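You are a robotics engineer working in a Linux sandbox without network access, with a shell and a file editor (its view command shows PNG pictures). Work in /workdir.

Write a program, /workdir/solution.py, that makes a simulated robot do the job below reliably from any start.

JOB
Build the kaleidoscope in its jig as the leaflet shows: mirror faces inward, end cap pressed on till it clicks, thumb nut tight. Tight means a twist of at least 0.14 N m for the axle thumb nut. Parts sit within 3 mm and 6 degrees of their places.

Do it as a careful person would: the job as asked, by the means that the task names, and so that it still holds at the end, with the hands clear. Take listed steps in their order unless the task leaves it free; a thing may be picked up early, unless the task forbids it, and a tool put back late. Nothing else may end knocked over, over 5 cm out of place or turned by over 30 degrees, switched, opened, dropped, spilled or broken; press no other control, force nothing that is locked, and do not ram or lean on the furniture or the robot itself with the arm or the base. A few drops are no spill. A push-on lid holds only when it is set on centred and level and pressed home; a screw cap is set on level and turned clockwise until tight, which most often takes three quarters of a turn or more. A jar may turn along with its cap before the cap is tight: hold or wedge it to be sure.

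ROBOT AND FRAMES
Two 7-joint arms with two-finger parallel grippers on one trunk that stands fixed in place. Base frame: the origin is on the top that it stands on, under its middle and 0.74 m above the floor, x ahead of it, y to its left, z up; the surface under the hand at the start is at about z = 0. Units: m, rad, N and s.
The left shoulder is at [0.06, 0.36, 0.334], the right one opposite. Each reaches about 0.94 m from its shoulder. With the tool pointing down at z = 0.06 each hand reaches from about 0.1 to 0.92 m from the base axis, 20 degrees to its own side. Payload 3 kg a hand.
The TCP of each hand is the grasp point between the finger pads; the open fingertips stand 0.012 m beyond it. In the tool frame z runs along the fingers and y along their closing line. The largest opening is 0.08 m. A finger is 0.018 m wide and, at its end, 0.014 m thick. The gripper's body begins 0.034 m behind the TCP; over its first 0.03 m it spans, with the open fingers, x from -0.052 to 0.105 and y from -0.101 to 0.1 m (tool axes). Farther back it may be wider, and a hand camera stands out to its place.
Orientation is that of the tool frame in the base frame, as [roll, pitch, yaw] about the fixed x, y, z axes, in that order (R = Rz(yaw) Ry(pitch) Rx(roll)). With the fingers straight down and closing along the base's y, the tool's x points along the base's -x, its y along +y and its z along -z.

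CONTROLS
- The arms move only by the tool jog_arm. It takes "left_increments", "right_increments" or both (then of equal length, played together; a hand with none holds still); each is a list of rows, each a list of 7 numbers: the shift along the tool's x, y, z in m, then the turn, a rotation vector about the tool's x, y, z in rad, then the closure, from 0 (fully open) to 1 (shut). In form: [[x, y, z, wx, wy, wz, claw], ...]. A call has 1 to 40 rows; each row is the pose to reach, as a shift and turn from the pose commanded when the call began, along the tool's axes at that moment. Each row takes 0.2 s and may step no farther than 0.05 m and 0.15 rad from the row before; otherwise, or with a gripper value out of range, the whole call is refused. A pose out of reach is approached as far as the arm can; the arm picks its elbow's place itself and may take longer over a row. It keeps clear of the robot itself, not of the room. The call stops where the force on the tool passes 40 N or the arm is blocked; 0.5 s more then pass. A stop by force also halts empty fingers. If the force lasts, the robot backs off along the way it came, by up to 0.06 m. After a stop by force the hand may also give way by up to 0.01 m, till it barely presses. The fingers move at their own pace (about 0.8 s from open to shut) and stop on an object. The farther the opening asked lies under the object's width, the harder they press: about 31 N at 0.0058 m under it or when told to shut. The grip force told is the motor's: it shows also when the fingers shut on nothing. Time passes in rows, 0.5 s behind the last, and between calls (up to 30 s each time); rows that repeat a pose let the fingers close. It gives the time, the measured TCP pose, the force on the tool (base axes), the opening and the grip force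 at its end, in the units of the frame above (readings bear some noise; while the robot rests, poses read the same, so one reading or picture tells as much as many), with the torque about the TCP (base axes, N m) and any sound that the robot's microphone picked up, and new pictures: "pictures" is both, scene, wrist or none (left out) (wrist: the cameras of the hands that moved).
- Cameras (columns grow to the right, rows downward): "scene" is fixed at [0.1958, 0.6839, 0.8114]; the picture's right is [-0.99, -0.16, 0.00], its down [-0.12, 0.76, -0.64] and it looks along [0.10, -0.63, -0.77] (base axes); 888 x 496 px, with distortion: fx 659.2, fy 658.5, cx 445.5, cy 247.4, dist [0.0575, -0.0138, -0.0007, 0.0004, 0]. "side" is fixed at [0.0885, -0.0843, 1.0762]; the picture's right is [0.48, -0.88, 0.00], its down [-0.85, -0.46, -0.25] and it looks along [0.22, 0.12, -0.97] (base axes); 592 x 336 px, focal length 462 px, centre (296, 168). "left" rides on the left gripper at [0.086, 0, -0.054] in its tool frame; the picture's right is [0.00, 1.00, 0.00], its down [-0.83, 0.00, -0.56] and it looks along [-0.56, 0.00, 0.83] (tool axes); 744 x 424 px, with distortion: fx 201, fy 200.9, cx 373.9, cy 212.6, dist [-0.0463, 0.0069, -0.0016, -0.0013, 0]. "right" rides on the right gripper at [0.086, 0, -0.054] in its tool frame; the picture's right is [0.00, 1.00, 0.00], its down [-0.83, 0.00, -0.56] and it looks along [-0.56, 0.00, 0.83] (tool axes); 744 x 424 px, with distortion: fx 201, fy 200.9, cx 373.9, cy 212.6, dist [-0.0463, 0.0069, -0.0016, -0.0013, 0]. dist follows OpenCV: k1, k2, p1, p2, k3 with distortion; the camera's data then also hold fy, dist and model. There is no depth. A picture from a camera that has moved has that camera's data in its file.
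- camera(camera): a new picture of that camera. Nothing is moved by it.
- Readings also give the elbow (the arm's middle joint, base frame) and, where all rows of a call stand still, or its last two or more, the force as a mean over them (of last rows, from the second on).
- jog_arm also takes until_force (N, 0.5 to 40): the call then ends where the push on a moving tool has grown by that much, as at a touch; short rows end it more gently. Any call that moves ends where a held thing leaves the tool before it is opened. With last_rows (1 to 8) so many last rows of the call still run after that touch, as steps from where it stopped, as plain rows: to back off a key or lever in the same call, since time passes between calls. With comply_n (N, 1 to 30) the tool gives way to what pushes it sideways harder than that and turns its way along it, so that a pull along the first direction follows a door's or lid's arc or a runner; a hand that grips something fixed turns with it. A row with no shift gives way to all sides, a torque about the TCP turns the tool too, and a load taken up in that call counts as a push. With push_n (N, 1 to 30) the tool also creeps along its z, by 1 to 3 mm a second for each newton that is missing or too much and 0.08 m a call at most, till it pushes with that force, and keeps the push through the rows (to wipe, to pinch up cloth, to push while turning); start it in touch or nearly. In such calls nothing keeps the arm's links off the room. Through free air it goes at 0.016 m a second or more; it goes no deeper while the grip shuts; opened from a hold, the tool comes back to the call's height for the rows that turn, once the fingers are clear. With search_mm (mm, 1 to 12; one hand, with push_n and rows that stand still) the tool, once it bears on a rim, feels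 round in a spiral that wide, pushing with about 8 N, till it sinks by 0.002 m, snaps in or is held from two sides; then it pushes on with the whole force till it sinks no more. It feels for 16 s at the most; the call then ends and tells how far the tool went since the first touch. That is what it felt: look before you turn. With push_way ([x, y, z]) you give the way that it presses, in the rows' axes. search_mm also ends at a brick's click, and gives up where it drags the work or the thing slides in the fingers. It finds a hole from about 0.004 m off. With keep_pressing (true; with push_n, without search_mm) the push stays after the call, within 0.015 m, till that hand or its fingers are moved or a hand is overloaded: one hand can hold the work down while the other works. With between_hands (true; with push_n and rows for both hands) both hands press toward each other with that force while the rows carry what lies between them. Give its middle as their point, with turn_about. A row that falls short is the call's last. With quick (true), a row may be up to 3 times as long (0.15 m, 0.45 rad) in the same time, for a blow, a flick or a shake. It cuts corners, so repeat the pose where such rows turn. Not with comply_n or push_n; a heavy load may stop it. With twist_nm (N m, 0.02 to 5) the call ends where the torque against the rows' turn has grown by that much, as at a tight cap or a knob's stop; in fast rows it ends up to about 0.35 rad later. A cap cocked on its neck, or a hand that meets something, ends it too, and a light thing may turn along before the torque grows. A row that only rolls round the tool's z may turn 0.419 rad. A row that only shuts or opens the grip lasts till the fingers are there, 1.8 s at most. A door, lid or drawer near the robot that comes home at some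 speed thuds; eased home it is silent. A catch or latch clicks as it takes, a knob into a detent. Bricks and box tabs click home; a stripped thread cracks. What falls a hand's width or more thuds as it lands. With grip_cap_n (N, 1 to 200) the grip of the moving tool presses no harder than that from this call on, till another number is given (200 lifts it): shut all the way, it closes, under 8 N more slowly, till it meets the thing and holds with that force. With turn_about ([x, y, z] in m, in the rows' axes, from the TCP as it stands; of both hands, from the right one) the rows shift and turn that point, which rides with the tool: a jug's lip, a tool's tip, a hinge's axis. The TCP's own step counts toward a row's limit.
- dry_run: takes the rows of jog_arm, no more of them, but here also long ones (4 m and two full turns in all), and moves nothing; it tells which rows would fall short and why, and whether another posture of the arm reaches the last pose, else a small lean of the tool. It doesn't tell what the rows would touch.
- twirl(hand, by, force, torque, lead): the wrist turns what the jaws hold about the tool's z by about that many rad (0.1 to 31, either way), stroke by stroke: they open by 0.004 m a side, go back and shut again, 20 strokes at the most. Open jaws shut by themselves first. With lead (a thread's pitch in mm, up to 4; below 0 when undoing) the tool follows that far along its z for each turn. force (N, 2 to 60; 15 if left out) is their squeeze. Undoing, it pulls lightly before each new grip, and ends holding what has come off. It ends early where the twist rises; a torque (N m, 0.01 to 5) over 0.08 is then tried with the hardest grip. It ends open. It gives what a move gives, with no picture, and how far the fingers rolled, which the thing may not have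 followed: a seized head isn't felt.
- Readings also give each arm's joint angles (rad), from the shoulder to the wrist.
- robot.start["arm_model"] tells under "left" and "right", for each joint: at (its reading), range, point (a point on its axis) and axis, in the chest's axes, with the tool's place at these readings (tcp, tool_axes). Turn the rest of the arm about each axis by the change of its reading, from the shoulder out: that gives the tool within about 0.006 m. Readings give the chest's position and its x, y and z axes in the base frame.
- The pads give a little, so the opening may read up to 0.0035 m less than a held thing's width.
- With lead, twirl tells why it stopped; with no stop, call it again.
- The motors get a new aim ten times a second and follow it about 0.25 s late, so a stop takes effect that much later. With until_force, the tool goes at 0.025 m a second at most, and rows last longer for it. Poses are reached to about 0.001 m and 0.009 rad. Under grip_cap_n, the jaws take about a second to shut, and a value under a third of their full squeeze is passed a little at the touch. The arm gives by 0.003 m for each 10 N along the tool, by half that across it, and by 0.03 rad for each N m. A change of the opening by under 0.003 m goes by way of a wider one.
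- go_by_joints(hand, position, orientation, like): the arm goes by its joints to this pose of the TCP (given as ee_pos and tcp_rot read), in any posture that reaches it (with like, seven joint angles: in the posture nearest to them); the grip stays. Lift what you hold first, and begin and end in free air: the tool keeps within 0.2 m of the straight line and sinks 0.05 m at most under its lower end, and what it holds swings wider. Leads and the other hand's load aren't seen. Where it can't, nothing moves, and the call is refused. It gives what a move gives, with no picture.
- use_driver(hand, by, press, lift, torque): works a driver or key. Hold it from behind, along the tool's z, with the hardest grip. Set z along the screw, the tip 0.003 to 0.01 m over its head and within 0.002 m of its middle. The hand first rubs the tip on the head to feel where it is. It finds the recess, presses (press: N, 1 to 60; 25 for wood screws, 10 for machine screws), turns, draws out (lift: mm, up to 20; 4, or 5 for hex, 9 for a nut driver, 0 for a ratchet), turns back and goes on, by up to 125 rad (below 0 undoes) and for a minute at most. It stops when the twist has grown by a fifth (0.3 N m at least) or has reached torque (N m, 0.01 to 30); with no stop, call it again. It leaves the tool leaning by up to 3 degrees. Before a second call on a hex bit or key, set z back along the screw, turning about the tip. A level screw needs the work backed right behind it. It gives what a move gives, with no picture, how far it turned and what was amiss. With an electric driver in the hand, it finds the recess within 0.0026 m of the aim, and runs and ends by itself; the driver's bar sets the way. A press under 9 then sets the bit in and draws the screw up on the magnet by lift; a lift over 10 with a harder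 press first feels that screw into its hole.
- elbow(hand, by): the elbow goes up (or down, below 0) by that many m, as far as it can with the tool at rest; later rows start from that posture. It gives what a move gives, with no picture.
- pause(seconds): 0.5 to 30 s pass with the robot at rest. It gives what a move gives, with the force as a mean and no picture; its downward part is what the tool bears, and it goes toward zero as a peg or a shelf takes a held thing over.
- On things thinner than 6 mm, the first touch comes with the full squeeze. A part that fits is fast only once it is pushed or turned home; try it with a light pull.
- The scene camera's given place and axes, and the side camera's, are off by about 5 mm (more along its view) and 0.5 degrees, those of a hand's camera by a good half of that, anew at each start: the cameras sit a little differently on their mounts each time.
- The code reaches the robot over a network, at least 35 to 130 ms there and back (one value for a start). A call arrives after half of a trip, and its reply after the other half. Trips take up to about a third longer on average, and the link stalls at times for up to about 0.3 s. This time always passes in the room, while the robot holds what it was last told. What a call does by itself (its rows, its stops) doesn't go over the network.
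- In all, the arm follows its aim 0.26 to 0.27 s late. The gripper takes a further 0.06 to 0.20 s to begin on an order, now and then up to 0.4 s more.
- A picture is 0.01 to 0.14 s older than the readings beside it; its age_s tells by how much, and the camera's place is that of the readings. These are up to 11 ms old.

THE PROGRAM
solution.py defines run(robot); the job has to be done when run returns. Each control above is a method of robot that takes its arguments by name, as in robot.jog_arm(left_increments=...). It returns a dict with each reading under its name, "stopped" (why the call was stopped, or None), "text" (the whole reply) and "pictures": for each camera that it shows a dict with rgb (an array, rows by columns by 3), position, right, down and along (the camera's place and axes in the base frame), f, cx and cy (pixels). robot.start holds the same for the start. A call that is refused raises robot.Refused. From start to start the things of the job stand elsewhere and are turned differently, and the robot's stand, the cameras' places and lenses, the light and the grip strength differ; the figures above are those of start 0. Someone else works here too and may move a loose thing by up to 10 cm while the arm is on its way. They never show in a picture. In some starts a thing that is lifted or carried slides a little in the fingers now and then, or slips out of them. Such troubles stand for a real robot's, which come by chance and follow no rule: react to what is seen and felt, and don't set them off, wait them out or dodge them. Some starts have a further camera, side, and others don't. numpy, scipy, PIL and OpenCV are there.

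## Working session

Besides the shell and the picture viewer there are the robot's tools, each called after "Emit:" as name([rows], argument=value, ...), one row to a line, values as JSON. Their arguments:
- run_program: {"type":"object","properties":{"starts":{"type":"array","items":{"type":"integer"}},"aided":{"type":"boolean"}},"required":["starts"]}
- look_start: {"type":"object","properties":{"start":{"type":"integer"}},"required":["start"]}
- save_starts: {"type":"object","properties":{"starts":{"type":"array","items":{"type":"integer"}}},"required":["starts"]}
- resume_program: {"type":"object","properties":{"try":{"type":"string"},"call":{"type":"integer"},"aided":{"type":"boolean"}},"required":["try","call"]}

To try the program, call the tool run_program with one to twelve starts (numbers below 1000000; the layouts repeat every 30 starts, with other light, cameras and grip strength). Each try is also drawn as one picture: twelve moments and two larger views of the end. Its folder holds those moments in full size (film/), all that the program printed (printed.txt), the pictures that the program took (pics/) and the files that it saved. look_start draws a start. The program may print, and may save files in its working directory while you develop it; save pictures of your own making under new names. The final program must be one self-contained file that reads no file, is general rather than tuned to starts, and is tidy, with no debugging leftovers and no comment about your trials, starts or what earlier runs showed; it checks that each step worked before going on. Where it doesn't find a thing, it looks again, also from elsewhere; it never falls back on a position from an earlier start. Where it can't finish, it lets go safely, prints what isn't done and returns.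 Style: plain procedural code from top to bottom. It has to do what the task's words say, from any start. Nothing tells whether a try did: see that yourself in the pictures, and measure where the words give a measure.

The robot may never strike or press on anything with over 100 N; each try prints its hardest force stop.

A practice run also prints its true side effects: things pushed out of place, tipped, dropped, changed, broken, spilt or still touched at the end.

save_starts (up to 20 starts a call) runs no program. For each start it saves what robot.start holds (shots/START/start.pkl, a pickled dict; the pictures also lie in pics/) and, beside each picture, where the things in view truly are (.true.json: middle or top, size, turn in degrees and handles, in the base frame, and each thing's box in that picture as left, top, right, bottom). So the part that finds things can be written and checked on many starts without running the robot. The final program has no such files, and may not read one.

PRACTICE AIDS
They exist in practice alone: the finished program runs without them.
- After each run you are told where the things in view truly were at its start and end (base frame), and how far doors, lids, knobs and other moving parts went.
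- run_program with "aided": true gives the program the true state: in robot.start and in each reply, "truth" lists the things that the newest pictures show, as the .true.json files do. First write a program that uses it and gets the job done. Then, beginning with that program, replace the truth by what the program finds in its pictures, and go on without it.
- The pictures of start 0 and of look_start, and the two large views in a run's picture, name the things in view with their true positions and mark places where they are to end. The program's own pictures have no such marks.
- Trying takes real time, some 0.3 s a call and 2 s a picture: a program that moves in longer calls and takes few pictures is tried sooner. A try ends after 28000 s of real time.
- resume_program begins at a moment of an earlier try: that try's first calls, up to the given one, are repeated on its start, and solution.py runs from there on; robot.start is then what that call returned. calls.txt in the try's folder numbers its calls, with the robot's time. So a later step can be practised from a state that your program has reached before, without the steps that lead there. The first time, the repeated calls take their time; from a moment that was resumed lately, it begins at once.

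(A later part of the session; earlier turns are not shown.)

```bash
cd /workdir; ls; cat src/a_head.py src/b_shapes.py src/c_plan.py src/d_move.py
```

```text
__pycache__
b2.py
b3.py
b4.py
b5.py
ba0.py
bench.py
bound.pkl
build.sh
c1.py
c10.py
c2.py
c3.py
c4.py
c5.py
c6.py
c7.py
c8.py
c9.py
cal.pkl
cal0R.npy
cases.pkl
cases_043.pkl
dev.json
dev_tail.py
devlib.py
dims.py
dl.py
dr.py
dv.py
e1.py
e2.py
e3.py
e4.py
e5.py
ed.py
fake.py
geo.py
idx.pkl
idx.py
inj.py
kin.py
kin2.py
lay.py
lg.sh
lib.py
lq.sh
lst.py
lst2.py
lz.sh
m1.pkl
m1.py
m2.pkl
m2.py
m3.py
m4.py
m5.pkl
m5.py
m6.py
m7.py
m8.pkl
m8.py
m9.py
mont.py
mounts.pkl
mounts2.pkl
o1.txt
o2.txt
ov.py
pics
pk.py
q1.py
q10.py
q11.py
q12.py
q13.py
q14.py
q15.py
q16.py
q17.py
q2.py
q3.py
q4.py
q5.py
q6.py
q7.py
q8.py
q9.py
r1.py
r2.py
r3.py
r4.py
r5.py
r6.py
r7.py
refusals.pkl
rows.pkl
runs
shots
solution.py
src
src_032
src_039
src_0530
src_0600
src_0815
st.py
start0
t1.py
t10.py
t11.py
t12.py
t2.py
t3.py
t4.py
t5.py
t6.py
t7.py
t8.py
t9.py
tr.py
u1.pkl
u1.py
v
x1.py
x_drop.py
x_drop2.py
x_dry.py
x_fetch.py
x_inject.py
x_roll.py
"""Builds the kaleidoscope in its jig, one hand at a time, guided by that hand's camera and by touch."""
from collections import Counter
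from itertools import product
from types import SimpleNamespace

import cv2
import numpy as np
from scipy.ndimage import gaussian_filter1d, maximum_filter1d
from scipy.spatial.transform import Rotation

MM = 0.001
UP = np.array([0.0, 0.0, 1.0])
DOWN = np.diag([-1.0, 1.0, -1.0])

# What the program has learnt so far in this run.
S = SimpleNamespace()


# ---------------------------------------------------------------- poses (4 x 4 matrices)

def rot(axis, degrees):
    return Rotation.from_euler(axis, degrees, degrees=True).as_matrix()


def pose(place=(0, 0, 0), turn=np.eye(3)):
    result = np.eye(4)
    result[:3, :3], result[:3, 3] = turn, place
    return result


def shifted(poses, by):
    result = np.array(poses)
    result[..., :3, 3] += by
    return result


def apply(frame, points):
    return np.asarray(points) @ frame[:3, :3].T + frame[:3, 3]


def inverse(frames):
    return np.linalg.inv(frames)


def rotvec(turn):
    return Rotation.from_matrix(turn).as_rotvec()


def spin(vector):
    return Rotation.from_rotvec(vector).as_matrix()


def yaw_of(frame):
    return np.degrees(np.arctan2(frame[1, 0], frame[0, 0]))


def heading_of(frame):
    """The direction that a frame's z axis leans in."""
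    return np.degrees(np.arctan2(frame[1, 2], frame[0, 2]))


def tilt_of(frame):
    return np.degrees(np.arccos(np.clip(frame[..., 2, 2], -1, 1)))


def unit(vector):
    return vector / (np.linalg.norm(vector, axis=-1, keepdims=True) + 1e-12)


# ---------------------------------------------------------------- shapes (given in mm)

def ring(radius, corners=24, first=0):
    angles = np.radians(first + np.arange(corners) * 360 / corners)
    return radius * np.c_[np.cos(angles), np.sin(angles)]


def triangle(inradius, blunt=0.1):
    """One side faces +x, the apex -x. The corners are cut back by blunt."""
    half = (np.sqrt(3) * inradius - blunt * 2 / np.sqrt(3))
    return np.concatenate([np.array([[inradius, -half], [inradius, half]]) @ rot('z', turn)[:2, :2].T for turn in (0, 120, 240)])


def oblong(x0, x1, y0, y1):
    return np.array([[x0, y0], [x1, y0], [x1, y1], [x0, y1]], float)


def solid(outline, low, high, tint=None):
    """An upright convex prism. tint weighs red, green and blue so that it outshines what lies behind it."""
    outline, low, high = np.array(outline) * MM, low * MM, high * MM
    sides = np.roll(outline, -1, 0) - outline
    normals = unit(np.c_[sides[:, 1], -sides[:, 0]])
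    planes = np.r_[np.c_[normals, np.zeros(len(normals)), (normals * outline).sum(1)], [[0, 0, 1, high], [0, 0, -1, -low]]]
    rim = np.concatenate([corner + np.outer(np.arange(0, 1, 1 / np.ceil(np.linalg.norm(side) / 0.01)), side)
                          for corner, side in zip(outline, sides)])
    levels = np.linspace(low, high, int((high - low) / 0.012) + 2)
    lid = (rim[::2] + outline.mean(0)) / 2
    skin = np.concatenate([np.c_[rim, np.full(len(rim), z)] for z in levels] + [np.c_[lid, np.full(len(lid), high)]])
    return SimpleNamespace(outline=outline, low=low, high=high, round=len(outline) > 8, planes=planes, rim=rim, skin=skin, tint=tint)


def wheel(pane_tint, hub_tint):
    return [solid(ring(38), 0, 3.3), solid(ring(35.3), -0.1, 0, pane_tint), solid(ring(2.6), -0.1, 0, DARK),
            solid(ring(35.5), 4.1, 4.3, pane_tint), solid(ring(7.75), 4.3, 14.2, hub_tint), solid(ring(2.6), 14.2, 14.3, DARK)]


BOARD_HALF, BOARD_TOP = np.array([0.165, 0.36]), 0.012
AXLE, AXLE_TIP = np.array([0.023, 0.0, 0.0]), 0.2005
# Pictures are balanced so that the board has this colour.
WOOD = np.array([1.15, 1.03, 0.82])
DARK, BRASS, RED, GREEN, GREY = (-0.6, -0.6, -0.6), (0.7, 0.05, -1.05), (0.8, -0.3, -0.5), (-0.8, 0.6, 0.2), (-0.9, 0, 1.25)
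MIRROR_BACK = (-0.8, 0.1, -0.8)
HOLDERS = [(-20, y) for y in (130, 195, 260)]
MIRRORS = ['mirror 1', 'mirror 2', 'mirror 3']
# A mirror's frame is at one end, with x out of its dark back.
MIRROR_FOOT = np.array([0, 0, -0.122])
OTHER_END = pose(MIRROR_FOOT, rot('x', 180))
MIRROR_FACE = np.array([(0.001, y, z) for y in (-0.009, 0, 0.009) for z in np.arange(-0.11, 0, 0.02)])
SHAPES = {
    'board': [solid(oblong(-165, 165, -360, 360), 0, 11.3), solid(oblong(-165, 165, -360, 360), 11.8, 12, (1, 0, 0))],
    'jig': [solid(triangle(28.4), 12, 42.5, DARK)] + [solid(oblong(-10, 10, -23, 23) + place, 12, 36) for place in HOLDERS],
    'barrel': [solid(triangle(16.45, 2.6), 12, 122.5, (-0.7, 0, 0.7)), solid(ring(4.5, 6) + (23, 0), 100, 151),
               solid(ring(2.3) + (23, 0), 151, 200.5, BRASS)],
    'mirror': [solid(oblong(-1, 1, -16, 16), -122, 0, MIRROR_BACK)],
    'fallen mirror': [solid(oblong(-1, 1, -16, 16), -122, 0, GREY)],
    'cap': [solid(triangle(16.7), 0, 17.3, BRASS), solid(ring(12.9), 17.3, 24), solid(ring(10.2), 24, 24.1, GREY)],
    'red wheel': wheel((0.4, -0.2, -0.8), None),
    'green wheel': wheel((-1, 0.25, 0.1), BRASS),
    'spacer': [solid(ring(6.85), 0, 10, DARK)],
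    'nut': [solid(ring(2.3), -0.1, 0, DARK), solid(ring(6.5), 0, 5.2, BRASS), solid(ring(12.2), 5.2, 14.3, BRASS), solid(ring(2.3), 14.3, 14.4, DARK)],
}
# The other loose parts, the easiest to find first: tint, radius, the width and the height at which the fingertips take them,
# and the tilts in degrees at which they may come to rest. PROPPED is the tilt of one that lies on an edge or on something else.
PROPPED = 16
PARTS = {name: SimpleNamespace(tint=tint, radius=radius * MM, width=width * MM, grip_at=grip_at * MM, tilts=tilts)
         for name, tint, radius, width, grip_at, tilts in (
             ('red wheel', RED, 38, 15.5, 6, (0, PROPPED, 180)), ('green wheel', GREEN, 38, 15.5, 6, (0, PROPPED, 180)),
             ('cap', BRASS, 26, 26, 18.7, (0, PROPPED, 90, 119.6, 180)), ('nut', BRASS, 12.3, 25, 2.5, (0, 90, 180, 42.4)),
             ('spacer', DARK, 7, 14, 1.5, (0, 90)))}


def thing(kind, frame, doubt=(1, 1, 0, 0, 0, 0)):
    """doubt tells how unsure its place is along and about each of the base's axes, compared with the others."""
    return SimpleNamespace(kind=kind, frame=frame, solids=SHAPES[kind], doubt=np.array(doubt))


def skin_of(item):
    return np.concatenate([part.skin for part in item.solids])


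def middle_of(item):
    return apply(item.frame, (item.solids[0].low + item.solids[-1].high) / 2 * UP)


def radius_of(name):
    return PARTS[name].radius if name in PARTS else 0.06


def laid(item, place):
    """A thing's frame when it is moved so that its middle is over a place and its lowest point level with that."""
    return shifted(item.frame, np.subtract(place, (*middle_of(item)[:2], apply(item.frame, skin_of(item))[:, 2].min())))


def hand_blocks(opening):
    """The gripper as boxes in the tool frame, each a pair of opposite corners; the two fingertips come first."""
    side = opening / 2 / MM
    blocks = [[(-9, way * side, -8), (9, way * (side + 14), 12)] for way in (1, -1)]
    blocks += [[(-11, way * side, -36), (11, way * (side + 26), -8)] for way in (1, -1)]
    blocks += [[(-21, -103, -64), (21, 103, -33)], [(-30, -99, -102), (30, 99, -62)],
               [(-55, -21, -105), (-20, 21, -42)], [(68, -23, -70), (106, 23, -42)], [(20, -23, -120), (115, 23, -64)]]
    return np.sort(np.array(blocks, float), axis=1) * MM


# ---------------------------------------------------------------- the arm and what it must keep clear of

# Balls (x, y, z, radius) round the two arm bases, with the margin that the robot keeps from them, and round the post between them.
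STAND = np.array([(0.064, y, z, r) for y in (-0.354, 0.354) for z, r in ((0.02, 0.081), (0.08, 0.094), (0.13, 0.092), (0.26, 0.075), (0.33, 0.075))]
                 + [(0.06, y, 0.02, 0.08) for y in (-0.31, 0.31)] + [(0.02, 0, 0.04, 0.08), (0.01, 0, 0.12, 0.06)]
                 + [(0.02 - 0.2 * z, 0, z, 0.03) for z in np.arange(0.2, 1.0, 0.04)])
# The side wall, the back wall and the leaflet as planes (normal, offset) in the board's frame.
ROOM = np.array([(0, 1, 0, -0.59), (-1, 0, 0, -0.41), (-0.866, 0, 0.5, -0.156)])
BOARD_RIM = np.c_[SHAPES['board'][0].rim, np.full(len(SHAPES['board'][0].rim), BOARD_TOP - 0.003)]
CORNERS = np.array(list(product((0, 1), repeat=3)))
# How much of the usual distance from its end stops each joint needs; the elbow's angle does not drift.
NEED = np.array([1, 1, 1, 0.4, 1, 1, 1])
HOME = np.array([0.4, -0.15, 0.15, 2.2, 0.0, 1.15, -0.8])
OTHER = {'left': 'right', 'right': 'left'}
PARKED = np.array([0.55, -0.4, 0, 1.1, 0, 1.1, -0.8])


def read_arm(start, hand):
    """An arm's model. The two are mirror images, which sense tells apart. mount and balance correct its camera."""
    model, chest = start['arm_model'][hand], np.array(start['chest position'])
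    low, high = np.array(model['range']).T
    return SimpleNamespace(hand=hand, at=np.array(model['at']), low=low, high=high, sense=np.sign(model['axis'][0][2]),
                           point=np.array(model['point']) + chest, axis=unit(np.array(model['axis'])),
                           tool=pose(np.array(model['tcp']) + chest, spin(rotvec(np.array(model['tool_axes']).T))),
                           mount=np.eye(4), balance=np.ones(3), calibrated=False, refused=[])


def chain(q):
    """The tool's pose, the joints' places and the joints' axes for each posture in q."""
    turn, shift = np.tile(np.eye(3), (len(q), 1, 1)), np.zeros((len(q), 3))
    points, axes = np.empty((2, len(q), 7, 3))
    for i, (point, axis) in enumerate(zip(S.arm.point, S.arm.axis)):
        points[:, i], axes[:, i] = turn @ point + shift, turn @ axis
        turn = turn @ spin(np.outer(q[:, i] - S.arm.at[i], axis))
        shift = points[:, i] - turn @ point
    frames = np.tile(np.eye(4), (len(q), 1, 1))
    frames[:, :3, :3], frames[:, :3, 3] = turn, shift
    return frames @ S.arm.tool, points, axes


def follow(q, goals, rounds, margin=0.0):
    """Brings postures to their tool poses by the least joint motion, as the arm does. Also gives the misses."""
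    for left in range(rounds, -1, -1):
        tool, points, axes = chain(q)
        miss = np.c_[goals[..., :3, 3] - tool[:, :3, 3], 0.3 * rotvec(goals[..., :3, :3] @ tool[:, :3, :3].transpose(0, 2, 1))]
        if left:
            jacobian = np.concatenate([np.cross(axes, tool[:, None, :3, 3] - points), 0.3 * axes], 2)
            step = (jacobian @ np.linalg.solve(jacobian.transpose(0, 2, 1) @ jacobian + 1e-4 * np.eye(6), miss[..., None]))[..., 0]
            q = np.clip(q + step / np.maximum(1, np.abs(step).max(1, keepdims=True) / 0.4), S.arm.low + margin, S.arm.high - margin)
    return q, np.linalg.norm(miss, axis=1)


def between(first, last, share):
    """Poses on the straight way from first to last."""
    result = shifted(first, share * (last[..., :3, 3] - first[..., :3, 3]))
    result[..., :3, :3] = first[..., :3, :3] @ spin(share * rotvec(np.swapaxes(first[..., :3, :3], -1, -2) @ last[..., :3, :3]))
    return result


def floor_at(points, border):
    inside = (np.abs(apply(inverse(S.board.frame), points)[..., :2]) < BOARD_HALF + border).all(-1)
    return np.where(inside, BOARD_TOP, 0.0)


def room_gap(points):
    return (apply(inverse(S.board.frame), points) @ ROOM[:, :3].T - ROOM[:, 3]).min(-1)


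def obstacles(skip=()):
    """All that stands about, as balls (x, y, z, radius)."""
    points = [apply(item.frame, skin_of(item)) for name, item in S.things.items() if name not in skip]
    points.append(apply(S.board.frame, BOARD_RIM))
    return np.concatenate([S.body] + [np.c_[p, np.zeros(len(p))] for p in points])


def depth_of(points, skip=None):
    """How deep the points reach into the board or into the things, at the most."""
    depths = [(part.planes[:, 3] - apply(inverse(item.frame), points) @ part.planes[:, :3].T).min(1)
              for name, item in S.things.items() if name != skip for part in item.solids]
    return np.max(depths + [floor_at(points, 0) - points[:, 2]])


def block_gap(frames, block, balls):
    """How far a box, given in each of the frames, stays from the balls."""
    local = (balls[..., :3] - frames[:, None, :3, 3]) @ frames[:, :3, :3]
    beyond = np.abs(local - block.mean(0)) - (block[1] - block[0]) / 2
    return (np.linalg.norm(np.maximum(beyond, 0), axis=-1) + np.minimum(beyond.max(-1), 0) - balls[..., 3]).min(-1)


def hand_gap(tools, opening, skip=(), load=True):
    """How far the gripper, and with load what it holds, stays from the room and the things at each tool pose."""
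    balls, places = obstacles(skip), tools[:, :3, 3]
    outside = np.maximum(places.min(0, initial=9) - balls[:, :3], balls[:, :3] - places.max(0, initial=-9)).max(1) - balls[:, 3]
    balls = balls[(outside < 0.19) | (balls[:, 3] > 0)]
    blocks = [(tools, block) for block in hand_blocks(opening)]
    if load and S.held:
        skin = skin_of(S.held)
        blocks.append((tools @ S.grip, np.array([skin.min(0), skin.max(0)])))
    gap = np.full(len(tools), np.inf)
    for index, (frames, block) in enumerate(blocks):
        corners = block[CORNERS, np.arange(3)] @ frames[:, :3, :3].transpose(0, 2, 1) + frames[:, None, :3, 3]
        height = corners[..., 2] - floor_at(corners, 0.002) + (0.003 if index < 2 else 0)
        gap = np.minimum.reduce([gap, height.min(1), room_gap(corners).min(1), block_gap(frames, block, balls)])
    return gap


def arm_balls(q):
    """The tool's pose in each posture, and balls round the links: two at the shoulder, two on the upper arm, and on to the hand."""
    tools, p, a = chain(q)
    a[:, [2, 4, 5, 6]] *= S.arm.sense
    shoulder, elbow, wrist, knuckle = p[:, 1], p[:, 3], p[:, 4], p[:, 6] - 0.107 * a[:, 6]
    links = [(shoulder + 0.072 * a[:, 1], 0.057), (shoulder - 0.072 * a[:, 1], 0.057),
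             (shoulder + 0.14 * a[:, 2], 0.06), (shoulder + 0.22 * a[:, 2], 0.06),
             (elbow + 0.056 * a[:, 3], 0.06), (elbow - 0.056 * a[:, 3], 0.06),
             (wrist - 0.3 * a[:, 4], 0.06), (wrist - 0.21 * a[:, 4], 0.06),
             (wrist - 0.12 * a[:, 4] + 0.07 * a[:, 5], 0.04), (wrist + 0.075 * a[:, 5], 0.057), (wrist, 0.057),
             (knuckle - 0.035 * a[:, 6], 0.05), (knuckle + 0.02 * a[:, 6], 0.05), (knuckle + 0.08 * a[:, 6], 0.048)]
    return tools, np.stack([np.c_[centre, np.full(len(q), radius)] for centre, radius in links], 1)


def ball_gap(some, others):
    """How far balls stay from other balls, for each posture."""
    some, others = some[..., :, None, :], others[..., None, :, :]
    return (np.linalg.norm(some[..., :3] - others[..., :3], axis=-1) - some[..., 3] - others[..., 3]).min((-1, -2))


def arm_gap(q):
    """How far the arm's links stay from the room, the things and the robot itself in each posture."""
    tools, links = arm_balls(q)
    balls = obstacles()
    balls = np.r_[S.body, balls[(balls[:, 3] == 0) & (balls[:, 2] > 0.1)][::2]]
    off_base = S.body[np.abs(S.body[:, 1] - S.arm.point[0, 1]) > 0.1]
    gaps = [(np.minimum(room_gap(links[:, 2:, :3]), links[:, 2:, 2] - 0.04) - links[:, 2:, 3]).min(1),
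            ball_gap(links[:, 2:8], off_base), ball_gap(links[:, 8:], balls), ball_gap(links[:, 7:], links[:, :2]) - 0.024]
    return np.min(gaps + [block_gap(tools, block, links[:, :4]) - 0.005 for block in hand_blocks(0.08)[4:]], axis=0)


def switch_arm(hand):
    """Plans for that arm from now on, with the other one parked."""
    S.arm = S.arms[OTHER[hand]]
    tools, links = arm_balls(PARKED[None])
    S.body = np.r_[STAND, links[0] + (0, 0, 0, 0.012), [(*apply(tools[0], (0.015, 0, -0.06)), 0.13)]]
    S.arm = S.arms[hand]


def joint_room(q):
    return (np.minimum(q - S.arm.low, S.arm.high - q) / NEED).min(-1)


def trace(q, goals):
    """Where straight moves take the postures q, with the least gap and the least joint travel left on the way."""
    first = chain(q)[0]
    goals = np.broadcast_to(goals, first.shape)
    length = np.linalg.norm(goals[:, :3, 3] - first[:, :3, 3], axis=1) + 0.2 * np.linalg.norm(rotvec((inverse(first) @ goals)[:, :3, :3]), axis=1)
    gap, room = np.full((2, len(q)), np.inf)
    for share in np.linspace(0, 1, int(length.max() / 0.025) + 2)[1:]:
        q, miss = follow(q, between(first, goals, share), 2)
        gap = np.minimum(gap, np.where(miss < 0.003, arm_gap(q), np.inf))
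        room = np.minimum(room, np.where(miss < 0.003, joint_room(q), -1))
    return q, gap, room


def postures(workplaces, entries):
    """Distinct postures at the entries from which the arm can go straight to their workplaces: cost, index and posture."""
    seeds, owners, random = [], [], np.random.default_rng(len(S.arm.refused))
    for index, goal in enumerate(workplaces):
        bearing = S.arm.sense * np.arctan2(*(goal[:2, 3] - S.arm.point[0, :2])[::-1])
        roll = bearing - S.arm.sense * np.radians(yaw_of(goal)) + np.pi
        seeds.append(S.q)
        for swivel, flip in product((-1.1, -0.5, 0.1, 0.6, 1.2), (-2.4, -1.2, 0.0, 1.2, 2.4)):
            seeds.append([bearing - swivel, 0.1, swivel, 2.2, flip, 0.9, (roll + flip + 3.9) % (2 * np.pi) - 3.9])
        seeds += list(random.uniform(S.arm.low, S.arm.high, (300 // len(workplaces) ** 2, 7)) * (0.5, 1, 0.8, 1, 0.7, 1, 1))
        owners += [index] * (len(seeds) - len(owners))
    owners = np.array(owners)
    q, _ = follow(np.array(seeds), workplaces[owners], 14, margin=0.35 * NEED)
    q, miss = follow(q, workplaces[owners], 14, margin=0.12 * NEED)
    q, owners = q[miss < 0.001], owners[miss < 0.001]
    if not len(q):
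        return []
    gap_there = arm_gap(q)
    q, gap, room = trace(q, entries[owners])
    gap = np.minimum(gap, gap_there)
    cost = (40 * np.maximum(0.035 - gap, 0) + 3 * np.maximum(0.3 - room, 0)
            + 0.15 * np.abs(q - S.q).max(1) + 0.2 * np.abs(q - HOME)[:, [2, 4]].sum(1) + np.maximum(np.abs(q[:, 0]) - 1.6, 0))
    result = []
    for i in np.argsort(cost):
        if gap[i] > 0.009 and room[i] > 0.07 and all(np.abs(q[i] - other).max() > 0.25 for other in S.arm.refused + [r[2] for r in result]):
            result.append((cost[i], owners[i], q[i]))
    return result


def joint_way(first, last):
    return first + np.linspace(0, 1, int(np.abs(last - first).max() / 0.05) + 2)[:, None] * (last - first)


def way_is_clear(first, last, opening):
    """Whether the arm may go by its joints between two postures."""
    way = joint_way(first, last)
    if any(np.abs(way[1:] - refused).max(1).min() < 0.08 for refused in S.arm.refused) or arm_gap(way).min() < 0.005:
        return False
    gaps = hand_gap(chain(way)[0], opening)
    return gaps.min() > min(0.02, gaps[0] - 0.002, gaps[-1] - 0.002)


def raised(q, opening):
    """The postures that are passed in lifting the tool straight up, and those of them from which it may swing away."""
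    passed, tool = [q], chain(q[None])[0]
    free = [hand_gap(tool, opening)[0]]
    for lift in (0.05, 0.1, 0.16, 0.24):
        higher, gap, room = trace(passed[-1][None], shifted(tool, lift * UP))
        gaps = hand_gap(np.concatenate([shifted(tool, z * UP) for z in np.arange(0, lift + 0.01, 0.01)]), opening)
        if gap[0] < 0.003 or room[0] < 0.04 or gaps.min() < min(0.003, gaps[0] - 0.001):
            break
        passed.append(higher[0])
        free.append(gaps[-1])
    return passed, [i for i, gap in enumerate(free) if gap >= min(0.012, max(free))]


def winding_way(first, last, opening, patience):
    """The postures between two others on a way that is found by growing a tree of clear moves from each at random, or None."""
    random, trees = np.random.default_rng(0), [[[first]], [[last]]]
    for turn in range(patience):
        own, other = trees[turn % 2], trees[1 - turn % 2]
        target = np.clip(random.normal((own[0][0] + HOME) / 2, 0.9), S.arm.low + 0.15, S.arm.high - 0.15)
        path = min(own, key=lambda path: np.linalg.norm(path[-1] - target))
        q = path[-1] + random.uniform(0.2, 0.9) * unit(target - path[-1])
        before, after = hand_gap(chain(np.array([path[-1], q]))[0], opening)
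        if after > min(before + 0.003, 0.03) and joint_room(q) > 0.1 and way_is_clear(path[-1], q, opening):
            own.append(path + [q])
            for meeting in sorted(other, key=lambda path: np.linalg.norm(path[-1] - q))[:2]:
                if way_is_clear(q, meeting[-1], opening):
                    return (own[-1] + meeting[::-1])[::-1 if turn % 2 else 1][1:-1]
    return None


def route(goal, patience):
    """The postures to pass on the lowest clear route to a posture, or None. With patience it may be a winding one."""
    opening = max(S.width, 0.01)
    (starts, free_starts), (ends, free_ends) = raised(S.q, opening), raised(goal, opening)
    pairs = sorted(product(free_starts, free_ends), key=sum)
    for i, j in pairs:
        if way_is_clear(starts[i], ends[j], opening):
            return starts[1:i + 1] + ends[j::-1]
    for (i, j), via in product(pairs[::-1][:6], (HOME, HOME + (0.3, -0.2, 0, -0.3, 0, 0.4, 0))):
        via = np.r_[via[:6], (starts[i][6] + ends[j][6]) / 2]
        if way_is_clear(starts[i], via, opening) and way_is_clear(via, ends[j], opening):
            return starts[1:i + 1] + [via] + ends[j::-1]
    i, j = pairs[-1]
    middle = winding_way(starts[i], ends[j], opening, patience)
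    return middle and starts[1:i + 1] + middle + ends[j::-1]


def options_for(workplaces, entries, costs, limit):
    """Ways to serve one of the workplaces at a cost under the limit, the best first: cost, index and the posture at the entry."""
    order = [index for index in np.argsort(costs, kind='stable') if costs[index] < limit]
    options = []
    for first in range(0, len(order), 10):
        chunk = np.array(order[first:first + 10])
        if options and options[0][0] < costs[chunk[0]] + 0.4:
            break
        options += [(cost + costs[chunk[i]], chunk[i], q) for cost, i, q in postures(workplaces[chunk], entries[chunk])]
        options.sort(key=lambda option: option[0])
    return [option for option in options if option[0] < limit]


# ---------------------------------------------------------------- moving

class Setback(Exception):
    """A step did not work out; it may be tried again."""


class NoWay(Setback):
    """The arm at work cannot do what was planned."""


def reading(name):
    return S.reply[f'{S.arm.hand}_{name}']


def note(reply, goal=None):
    """Takes the readings from a reply; goal is the pose that was asked for."""
    S.reply = reply
    S.tool = pose(reading('ee_pos'), Rotation.from_euler('xyz', reading('tcp_rot')).as_matrix())
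    S.aim = S.tool if goal is None or reply['stopped'] else goal
    S.q, S.width = np.array(reading('joint angles')), reading('grip_width')
    if S.held:
        S.held.frame = S.tool @ S.grip
        if S.width < 0.006:
            S.held = S.held_name = None
            raise Setback('the part has slipped out of the fingers')
    return reply


def play(rows, goal, **options):
    return note(S.robot.jog_arm(**{f'{S.arm.hand}_increments': [[*row, S.closure] for row in rows]}, **options), goal)


def by_joints(goal, like):
    reply = note(S.robot.go_by_joints(hand=S.arm.hand, position=goal[:3, 3].tolist(), like=like.tolist(),
                                      orientation=Rotation.from_matrix(goal[:3, :3]).as_euler('xyz').tolist()), goal)
    if reply['stopped']:
        raise Setback('the arm was stopped on its way: ' + reply['stopped'])


def jog(goal, step=0.03, force=8):
    """A straight move of the tool that ends early at a touch of that force. Tells whether it touched."""
    if trace(S.q[None], goal)[1][0] < min(0, arm_gap(S.q[None])[0] - 0.004):
        raise NoWay('the arm has no room for a straight move')
    move = inverse(S.aim) @ goal
    move = np.r_[move[:3, 3], rotvec(move[:3, :3])]
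    count = int(min(38, max(np.linalg.norm(move[:3]) / step, np.linalg.norm(move[3:]) / 0.12) + 1))
    stopped = play([(move * min(k / count, 1)).tolist() for k in range(1, count + 2)], goal, until_force=force)['stopped']
    if stopped and 'as much as was asked' not in stopped:
        raise Setback('the hand was stopped: ' + stopped)
    if not stopped and np.linalg.norm((goal - S.tool)[:3, 3]) > 0.008:
        S.arm.refused.append(follow(S.q[None], goal, 6)[0][0])
        S.aim = S.tool
        raise NoWay('the arm fell short in a straight move')
    return bool(stopped)


def settle(goal):
    """A short move through free air that ends more exactly than rows do."""
    try:
        by_joints(goal, follow(S.q[None], goal, 6)[0][0])
    except S.robot.Refused:
        jog(goal)


def stand(rows, **options):
    """Rows that ask for no motion, for the fingers or for pressing."""
    play([[0] * 6] * rows, None if options else S.aim, **options)


def set_opening(opening):
    S.closure = float(1 - min(opening, 0.08) / 0.08)
    stand(5)


def travel(postures_to_pass):
    """Takes the arm through postures, in shorter strides where long ones are refused. Tells whether it arrived.

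    Rows may come nearer to the robot itself than a move by the joints, so they are the last resort.
    """
    for last in postures_to_pass:
        first, done, stride = S.q, 0.0, 1.2
        length = np.abs(last - first).max() + 1e-6
        while done < 0.999:
            share = done + (1 - done) / np.ceil((1 - done) * length / stride)
            q = first + share * (last - first)
            goal = chain(q[None])[0][0]
            try:
                by_joints(goal, q)
            except S.robot.Refused:
                if (share - done) * length > 0.2:
                    stride = (share - done) * length / 2.9
                    continue
                S.arm.refused.append(q)
                if np.abs(last - q).max() > 0.45 and np.abs(first - q).max() > 0.45 or jog(goal, step=0.01):
                    return False
                S.arm.refused.pop()
            done = share
    return True


def go_to_best(workplaces, entries, costs, limit=np.inf):
    """Goes to the entry of the best workplace that the arm can serve at a cost under the limit. Returns its index."""
    costs = np.array(costs, float)
    for patience in (0, 0, 200, 200):
        for cost, index, q in options_for(workplaces, entries, costs, limit)[:5]:
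            way = route(q, patience)
            if not way:
                costs[index] += 1
            elif travel(way):
                return index
            else:
                break
    raise NoWay('the arm cannot get there')


def rise(least=0.04):
    """Lifts the hand straight up until it, and what it holds, is well clear of everything."""
    lifts = np.arange(least, 0.15, 0.01)
    gaps = hand_gap(np.array([shifted(S.aim, lift * UP) for lift in lifts]), max(S.width, 0.01))
    if jog(shifted(S.aim, lifts[np.argmax(gaps > 0.005)] * UP), step=0.01, force=12):
        raise Setback('the hand caught on something as it rose')


def park():
    for _ in range(3):
        way = route(PARKED, 200)
        if way and travel(way):
            return
        rise()
    raise Setback('the arm cannot be parked')


def use_hand(hand):
    """Changes over to that hand, if the other one is at work."""
    if hand != S.arm.hand:
        park()
        switch_arm(hand)
        note(S.reply)
        S.closure = float(np.clip(1 - S.width / 0.08, 0, 1))
```

```bash
cd /workdir; cat src/h_hand.py
```

```text
# ---------------------------------------------------------------- picking up and putting down

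WALLS = dict(zip(MIRRORS, (0, -120, -240)))
# The heights of the parts' feet in their seats; the nut's is where its thread begins to bite.
SEAT_HEIGHTS = {'cap': 0.122, 'red wheel': 0.151, 'spacer': 0.165, 'green wheel': 0.175, 'nut': 0.1945}
NUT_HOME = 0.1895
# The middle of the right hand's yaws that the wrist reaches comfortably over the barrel.
EASY_YAW = 65
# A grip of this cost or more only serves to set a part down somewhere better.
DETOUR = 2.0
LEANS = (0, 10, 20, 30, 38, 45, 55, -10, -20, -25, -30)


def seats_of(name):
    """The frames that a thing may have in its seat, in the barrel's frame."""
    if name in MIRRORS:
        return pose(turn=rot('z', WALLS[name])) @ pose((0.0113, 0, 0.137)) @ np.array([np.eye(4), OTHER_END])
    place = SEAT_HEIGHTS[name] * UP + (name != 'cap') * AXLE
    return np.array([pose(place, rot('z', yaw)) for yaw in range(0, 360, {'cap': 120, 'spacer': 20, 'nut': 20}.get(name, 360))])


def seat_costs(name, grips):
    """How awkward each grip is at each of the thing's seats; infinite where it will not do. One that is already had gets some slack."""
    costs, slack = [], S.held_name == name
    for seat in seats_of(name):
        tools = S.things['barrel'].frame @ seat @ grips
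        yaws = (S.arm.sense * np.degrees(np.arctan2(-tools[:, 0, 1], tools[:, 1, 1])) + 115) % 360 - 115
        lean = 180 - tilt_of(tools) - 3 * slack
        if name in MIRRORS:
            costs.append(np.where((lean < 60) & (tools[:, 2, 3] > 0.105), np.maximum(lean - 45, 0) / 10, np.inf))
            continue
        good = (np.abs(yaws - EASY_YAW) < 140 + 10 * slack) & (lean < (28 if name == 'cap' else 9))
        if name == 'cap':
            good[good] = hand_gap(tools[good], 0.036, (name, *MIRRORS), load=False) > (0 if slack else 0.003)
        costs.append(np.where(good, np.maximum(lean, 0) / 60 + np.abs(yaws - EASY_YAW) / 500, np.inf))
    return np.array(costs)


def grip(height, yaw, lean):
    """The tool's pose round an upright part, with the fingertips' lowest corner at that height."""
    sine = np.sin(np.radians(lean))
    return pose(turn=rot('z', yaw)) @ pose((-0.007 * sine, 0, height + 0.009 * abs(sine)), rot('y', lean) @ DOWN) @ pose((0, 0, -0.012))


def part_grips(item):
    """Grips in a lying part's frame, and the width that each spans."""
    part, tilt = PARTS[item.kind], tilt_of(item.frame)
    if tilt < 30 or (item.kind == 'cap' and tilt < 150):
        leans = LEANS if tilt < 30 else (50, 60, 75, 90, -70, -80, -90)
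        grips = np.array([grip(part.grip_at, yaw, lean) for lean, yaw in product(leans, range(0, 360, 10))])
        return grips, np.full(len(grips), part.width)
    # A toppled part is taken wherever it is widest, and an upturned cap between a corner and the side across from it.
    middle, skin = middle_of(item), apply(item.frame, skin_of(item))
    height = max(middle[2] - 0.0055, skin[:, 2].min() + 0.0015)
    heading, yaws = (yaw_of(item.frame), range(30, 360, 60)) if item.kind == 'cap' else (heading_of(item.frame), range(0, 360, 10))
    works = pose((*middle[:2], height), rot('z', heading)) @ [grip(0, yaw, lean) for lean, yaw in product(LEANS, yaws)]
    across = (skin - middle) @ works[:, :3, 1].T
    return inverse(item.frame) @ shifted(works, works[:, :3, 1] * (across.min(0) + across.max(0))[:, None] / 2), np.ptp(across, axis=0)


def mirror_grips(item):
    """Grips across a lying mirror's width, in its frame: aslant at an end, so that it can be hung straight down, or else nearer its middle."""
    side, grips = np.sign(item.frame[2, 0]), []
    for end, inset, lean in product((np.eye(4), OTHER_END), (0.015, 0.025, 0.04, 0.06), (45, 38, 25, 10, 0, -15)):
        underside = end @ pose((-0.001 * side, 0, -inset), rot('z', 90 + 90 * side) @ rot('y', -90))
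        place = (item.frame @ underside)[:3, 3]
        grips.append(underside @ grip(max(floor_at(place, 0.01) + 0.001 - place[2], -0.004), 0, lean))
    return np.array(grips), np.full(len(grips), 0.032)


def clearance(name, works, widths, openings):
    """How far the hand stays from all else as it comes down open to each pose, and as it closes there."""
    gaps, sizes = np.full(len(works), np.inf), np.ceil(np.array([openings] * 4 + [widths]) / 0.002) * 0.002
    for lift, size in zip((0, 0.02, 0.04, 0.06, 0), sizes):
        for opening in np.unique(size):
            left = (gaps > 0.003) & (size == opening)
            gaps[left] = np.minimum(gaps[left], hand_gap(shifted(works[left], lift * UP), opening, (name,)))
    return gaps


def unrest(name, turns):
    """By how many degrees a thing that is turned so differs from how it should lie: upright, or a mirror flat."""
    if name in MIRRORS:
        return np.degrees(np.arccos(np.minimum(np.abs(turns[..., 2, 0]), 1)))
    return np.minimum(tilt_of(turns), 180 - tilt_of(turns) if name == 'spacer' else 180)


def grips_for(name):
    """The tool's possible poses in a thing's frame, their costs and the openings for them."""
    item = S.things[name]
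    if stands_in_holder(name):
        leans = (30, 25) if WALLS[name] == 0 else (-20, -15)
        return np.array([pose((0, 0, -0.002), rot('z', 180) @ rot('y', lean) @ DOWN) for lean in leans]), np.array([0, 0.5]), [0.044] * 2
    grips, widths = mirror_grips(item) if name in MIRRORS else part_grips(item)
    openings = np.minimum(widths + 0.012, 0.08)
    if name in PARTS and item.frame[2, 3] > 0.1:
        return grips, seat_costs(name, grips)[0], openings
    gaps = clearance(name, item.frame @ grips, widths, openings)
    if radius_of(name) < 0.02 and (gaps > 0.003).sum() < 6:
        # In a tight spot the hand comes down wide open and off centre, and one finger sweeps the part out as they close.
        grips = np.concatenate([grips @ pose((0, offset, 0)) for offset in (0, 0.021, -0.021)])
        widths, openings = np.tile(widths, 3), np.r_[openings, openings + 0.042, openings + 0.042]
        gaps = clearance(name, item.frame @ grips, widths, openings)
    rest = np.min([unrest(name, rot('y', lean) @ DOWN @ inverse(grips)[:, :3, :3]) for lean in range(-30, 46, 5)], axis=0)
    detour = DETOUR + (180 - tilt_of(item.frame @ grips)) / 30 + rest / 10
    costs = np.minimum(seat_costs(name, grips).min(0), detour) + 20 * (openings - widths - 0.012) + 100 * np.maximum(0.0075 - gaps, 0)
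    return grips, np.where(gaps > 0.003, costs, np.inf), openings


def touches_for(name):
    """The same for the poses in which a fingertip rests on top of a lying thing: both tips shut, or one of the open hand."""
    item = S.things[name]
    skin = apply(item.frame, skin_of(item))
    spots = [skin[skin[:, 2] > skin[:, 2].max() - 0.002].mean(0)]
    if name in MIRRORS:
        spots = apply(item.frame, np.outer((0.15, 0.5, 0.85), MIRROR_FOOT)) + 0.002 * UP
    # Shut fingers that lean far would hide the thing from the camera.
    choices = [choice for choice in product((0, 0.047, -0.047), spots, LEANS, range(0, 360, 15)) if choice[0] or choice[2] < 35]
    works = np.array([pose(spot) @ grip(0, yaw, lean) @ pose((0, offset, 0)) for offset, spot, lean, yaw in choices])
    openings = np.array([0.08 * (offset != 0) for offset, *_ in choices])
    gaps = clearance(name, works, openings, openings)
    costs = DETOUR + 5 * openings + (180 - tilt_of(works)) / 100 + 100 * np.maximum(0.0075 - gaps, 0)
    return inverse(item.frame) @ works, np.where(gaps > 0.003, costs, np.inf), openings


def effort(name, plan):
    """What it costs the arm at work to come at a lying thing by that plan and bring it to its seat."""
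    grips, costs, _ = plan(name)
    works = S.things[name].frame @ grips
    options = options_for(works, shifted(works, 0.06 * UP), costs, np.inf)
    if not options:
        return np.inf
    cost, index, _ = options[0]
    works = S.things['barrel'].frame @ seats_of(name) @ grips[index]
    there = options_for(works, shifted(works, 0.12 * UP), seat_costs(name, grips[index:index + 1])[:, 0], 3.0)
    return cost + (there[0][0] if there else DETOUR)


def best_hand(name, plan):
    """The hand that deals with a lying thing most easily, and what that costs."""
    hand, q = S.arm.hand, S.q
    costs = {hand: effort(name, plan) + S.failures[name, hand]}
    if costs[hand] > 1.5:
        other = OTHER[hand]
        switch_arm(other)
        S.q = PARKED
        costs[other] = effort(name, plan) + S.failures[name, other] + 0.5
        switch_arm(hand)
        S.q = q
    return min(costs.items(), key=lambda pair: pair[1])


def reach_for(name, plan, hover):
    """Brings the hand down to just over the best pose of a plan, looking at the thing on the way. Returns the opening."""
    item = S.things[name]
    grips, costs, openings = plan(name)
    set_opening(openings[np.argmin(costs)])
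    planned, works = item.frame, item.frame @ grips
    index = go_to_best(works, shifted(works, 0.06 * UP), costs)
    if abs(openings[index] - S.width) > 0.002:
        set_opening(openings[index])
    for first, height in ((True, 0.028), (False, hover)):
        look_closely(name, first)
        if np.linalg.norm(rotvec(planned[:3, :3].T @ item.frame[:3, :3])) > 0.2:
            raise Setback(f'the {name} is turned otherwise than it seemed')
        if jog(shifted(item.frame @ grips[index], height * UP), step=0.005, force=4):
            raise Setback(f'the fingers touched something on the way to the {name}')
    return openings[index]


def way_out(name, ways, lengths):
    """The level shift that takes a lying thing, and the hand on it, farthest from all else without meeting anything."""
    skin = apply(S.things[name].frame, skin_of(S.things[name]))
    balls = obstacles((name,))
    balls = balls[(balls[:, 2] > skin[:, 2].min() + 0.003) & (balls[:, 2] < 0.2)]
    depth, gap, choices = depth_of(skin, name), hand_gap(S.tool[None], S.width, (name,))[0], []
    for way in ways:
        for shift in np.outer(lengths, (*way, 0)):
            goal = shifted(S.tool, shift)
            q, miss = follow(S.q[None], goal, 6)
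            if (depth_of(skin + shift, name) > depth + 0.001 or hand_gap(goal[None], S.width, (name,))[0] < min(gap - 0.001, 0.003)
                    or miss[0] > 0.001 or joint_room(q)[0] < 0.05 or arm_gap(q)[0] < 0.005):
                break
            rooms = np.linalg.norm((skin[::5] + shift)[:, None, :2] - balls[:, :2], axis=-1) - balls[:, 3]
            room = np.minimum(rooms[:, balls[:, 3] == 0].min(1), 0.06) + np.minimum(rooms[:, balls[:, 3] > 0].min(1), 0.15)
            choices.append((room.mean() + min(room_gap(skin + shift).min(), 0.1), shift))
    if not choices:
        raise NoWay(f'the {name} cannot be drawn out')
    return max(choices, key=lambda choice: choice[0])[1]


def draw_out(name):
    """Presses a fingertip on a thing that no grip can get at, and draws it toward the open."""
    hand, cost = best_hand(name, touches_for)
    if np.isinf(cost):
        study(name)
        raise Setback(f'the {name} seems to be out of reach')
    take_over(hand)
    reach_for(name, touches_for, 0.004)
    item = S.things[name]
    # One that rolls goes half as far as the fingertip, which takes a short stroke from just behind its top and leaves it still going.
    rolls = name in ('nut', 'spacer') and 30 < tilt_of(item.frame) < 150
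    lengths = [1.3 * radius_of(name)] if rolls else np.arange(0.01, 0.075, 0.01)
    shift = way_out(name, ring(1, 4 if rolls else 24, heading_of(item.frame)), lengths)
    slant = 0.012 * UP + 0.4 * rolls * shift
    if not jog(shifted(S.aim, -slant), step=0.002, force=2):
        raise Setback(f'the fingertip has missed the {name}')
    rows = np.linspace(0, np.r_[shift @ S.aim[:3, :3], 0, 0, 0], int(np.linalg.norm(shift) / 0.006) + 2)
    play(rows.tolist(), None, push_n=3, push_way=(-S.tool[2, :3]).tolist(), until_force=12)
    S.dbg = LOG('DRAW', shift * 1000)
    item.frame = shifted(item.frame, shift * (0.6 if rolls else 0.9))
    jog(shifted(S.aim, slant), step=0.005)
    rise()


def pick(name):
    """Takes a thing up with the best hand and the best grip that it allows."""
    if name not in S.things and not locate(name):
        if name in MIRRORS:
            S.things[name] = in_holder(name)
        raise Setback(f'the {name} is not to be found')
    for _ in range(8):
        hand, cost = best_hand(name, grips_for)
        if np.isfinite(cost):
            break
        draw_out(name)
    take_over(hand)
    thin = name in MIRRORS and not stands_in_holder(name)
    opening = reach_for(name, grips_for, 0.003 * thin)
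    if thin:
        jog(shifted(S.aim, -0.006 * UP), step=0.001, force=2)
    set_opening(0)
    if not 0.008 < S.width < opening - 0.003:
        set_opening(opening)
        raise Setback(f'the fingers did not close on the {name}')
    take_hold(name)
    if jog(shifted(S.aim, 0.06 * UP), step=0.005, force=10):
        raise Setback(f'the {name} caught on something')
    if thin:
        look_at_load()


def take_hold(name):
    """Notes that the fingers have a thing midway between them. The frame of one with two like ends is turned to suit the hand."""
    S.held, S.held_name = S.things.pop(name), name
    S.grip = inverse(S.tool) @ S.held.frame
    across = apply(S.grip, S.held.solids[1].skin if name == 'cap' and S.width < 0.035 else skin_of(S.held))[:, 1]
    S.grip[1, 3] -= (across.min() + across.max()) / 2
    if (name in MIRRORS or name == 'spacer') and S.grip[2, 2] > 0:
        S.grip = S.grip @ pose(2 * apply(inverse(S.held.frame), middle_of(S.held)), rot('x', 180))
    S.held.frame = S.tool @ S.grip
    if name in MIRRORS and apply(inverse(S.grip), CAMERA)[0] > 0:
        S.held = thing('mirror', S.held.frame)


def lower(height, force=3, step=0.003):
    """Lowers the held thing till its frame is at that height or it touches. Tells whether it touched."""
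    return jog(shifted(S.aim, (height - (S.aim @ S.grip)[2, 3]) * UP), step, force)


def feel_down(width):
    """Feels round, pressing straight down, until the held part sinks."""
    stand(3, push_n=4, search_mm=width, push_way=(-S.tool[2, :3]).tolist())


def let_go(frame, opening):
    """Opens the fingers; the thing is then taken to have that frame."""
    S.held.frame = frame
    S.things[S.held_name], S.held, S.held_name = S.held, None, None
    set_opening(opening)


def free_spots(name):
    """The best few places on the board to set a part down at."""
    spots = apply(S.board.frame, [(x, y, BOARD_TOP) for x in np.arange(-0.1, 0.11, 0.02) for y in np.arange(-0.3, 0.31, 0.02)])
    others = np.concatenate([apply(item.frame, skin_of(item)) for item in S.things.values()])
    room = np.linalg.norm(spots[:, None, :2] - others[:, :2], axis=-1).min(1) - radius_of(name)
    from_axle, from_base = [np.linalg.norm((spots - place)[:, :2], axis=1) for place in (apply(S.things['barrel'].frame, AXLE), S.arm.point[0])]
    cost = 30 * np.maximum(0.055 - room, 0) + 20 * np.maximum(0.17 - from_axle, 0) + 10 * np.maximum(np.abs(from_base - 0.5) - 0.15, 0)
    cost += np.linalg.norm(apply(inverse(S.board.frame), spots)[:, :2] - (0.04, -0.19), axis=1)
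    best = []
    for index in np.argsort(cost):
        if len(best) < 3 and room[index] > 0.012 and all(np.linalg.norm(spots[index] - other) > 0.05 for other in best):
            best.append(spots[index])
    return best


def put_down(turn=0):
    """Sets the held thing down in the open, as nearly as the grip allows in the way that it should lie, and looks how it does.

    If it can be, it is turned round by so many degrees. One that is to tip over may be let go just above the board, where the hand can lean further.
    """
    item, name = S.held, S.held_name
    look_at_load()
    leans = np.arange(-50, 81)
    turns = rot('y', leans[:, None]) @ DOWN @ S.grip[:3, :3]
    angles = unrest(name, turns)
    choices = [choice for choice in range(angles.argmin() % 5, len(leans), 5) if angles[choice] < angles.min() + 70]
    frames, costs = [], []
    for (rank, spot), choice, yaw, lift in product(enumerate(free_spots(name)), choices, range(0, 360, 30), (0, 0.012)):
        if not lift or angles[choice] > 30:
            frames.append(laid(thing(item.kind, pose(turn=rot('z', yaw) @ turns[choice])), spot + lift * UP))
            turned = abs(np.degrees(rotvec(frames[-1][:3, :3] @ item.frame[:3, :3].T)[2]))
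            costs.append(max(np.sqrt(angles[choice]) / 1.5, angles[choice] / 10) + 25 * lift + rank / 2 + abs(turned - turn) / (90 if turn else 900))
    works, opening = np.array(frames) @ inverse(S.grip), min(S.width + 0.014, 0.08)
    costs = np.where(hand_gap(shifted(works, 0.002 * UP), opening, load=False) > 0.003, costs, np.inf)
    index = go_to_best(works, shifted(works, 0.05 * UP), costs)
    near = shifted(works[index:index + 1], 0.006 * UP)
    gap = hand_gap(near, opening)[0]
    review([shoot()])
    if hand_gap(near, opening)[0] < min(gap - 0.001, 0.002):
        raise Setback('something lies where the part was to go')
    lower(frames[index][2, 3] - 0.006, force=2, step=0.003)
    let_go(item.frame, opening)
    rise(0.05)
    find(name, [shoot()])


def grip_suits(name):
    return S.held_name == name and np.isfinite(seat_costs(name, inverse(S.grip)[None])).any()


def fetch(name):
    """Ends holding a thing by a grip that suits its seat; one that lies badly is first set down somewhere better."""
    for turn in (0, 70, 40, 90):
        if not S.held:
            pick(name)
        if grip_suits(name):
            return
        put_down(turn)
    raise Setback(f'no good grip on the {name} was found')
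```

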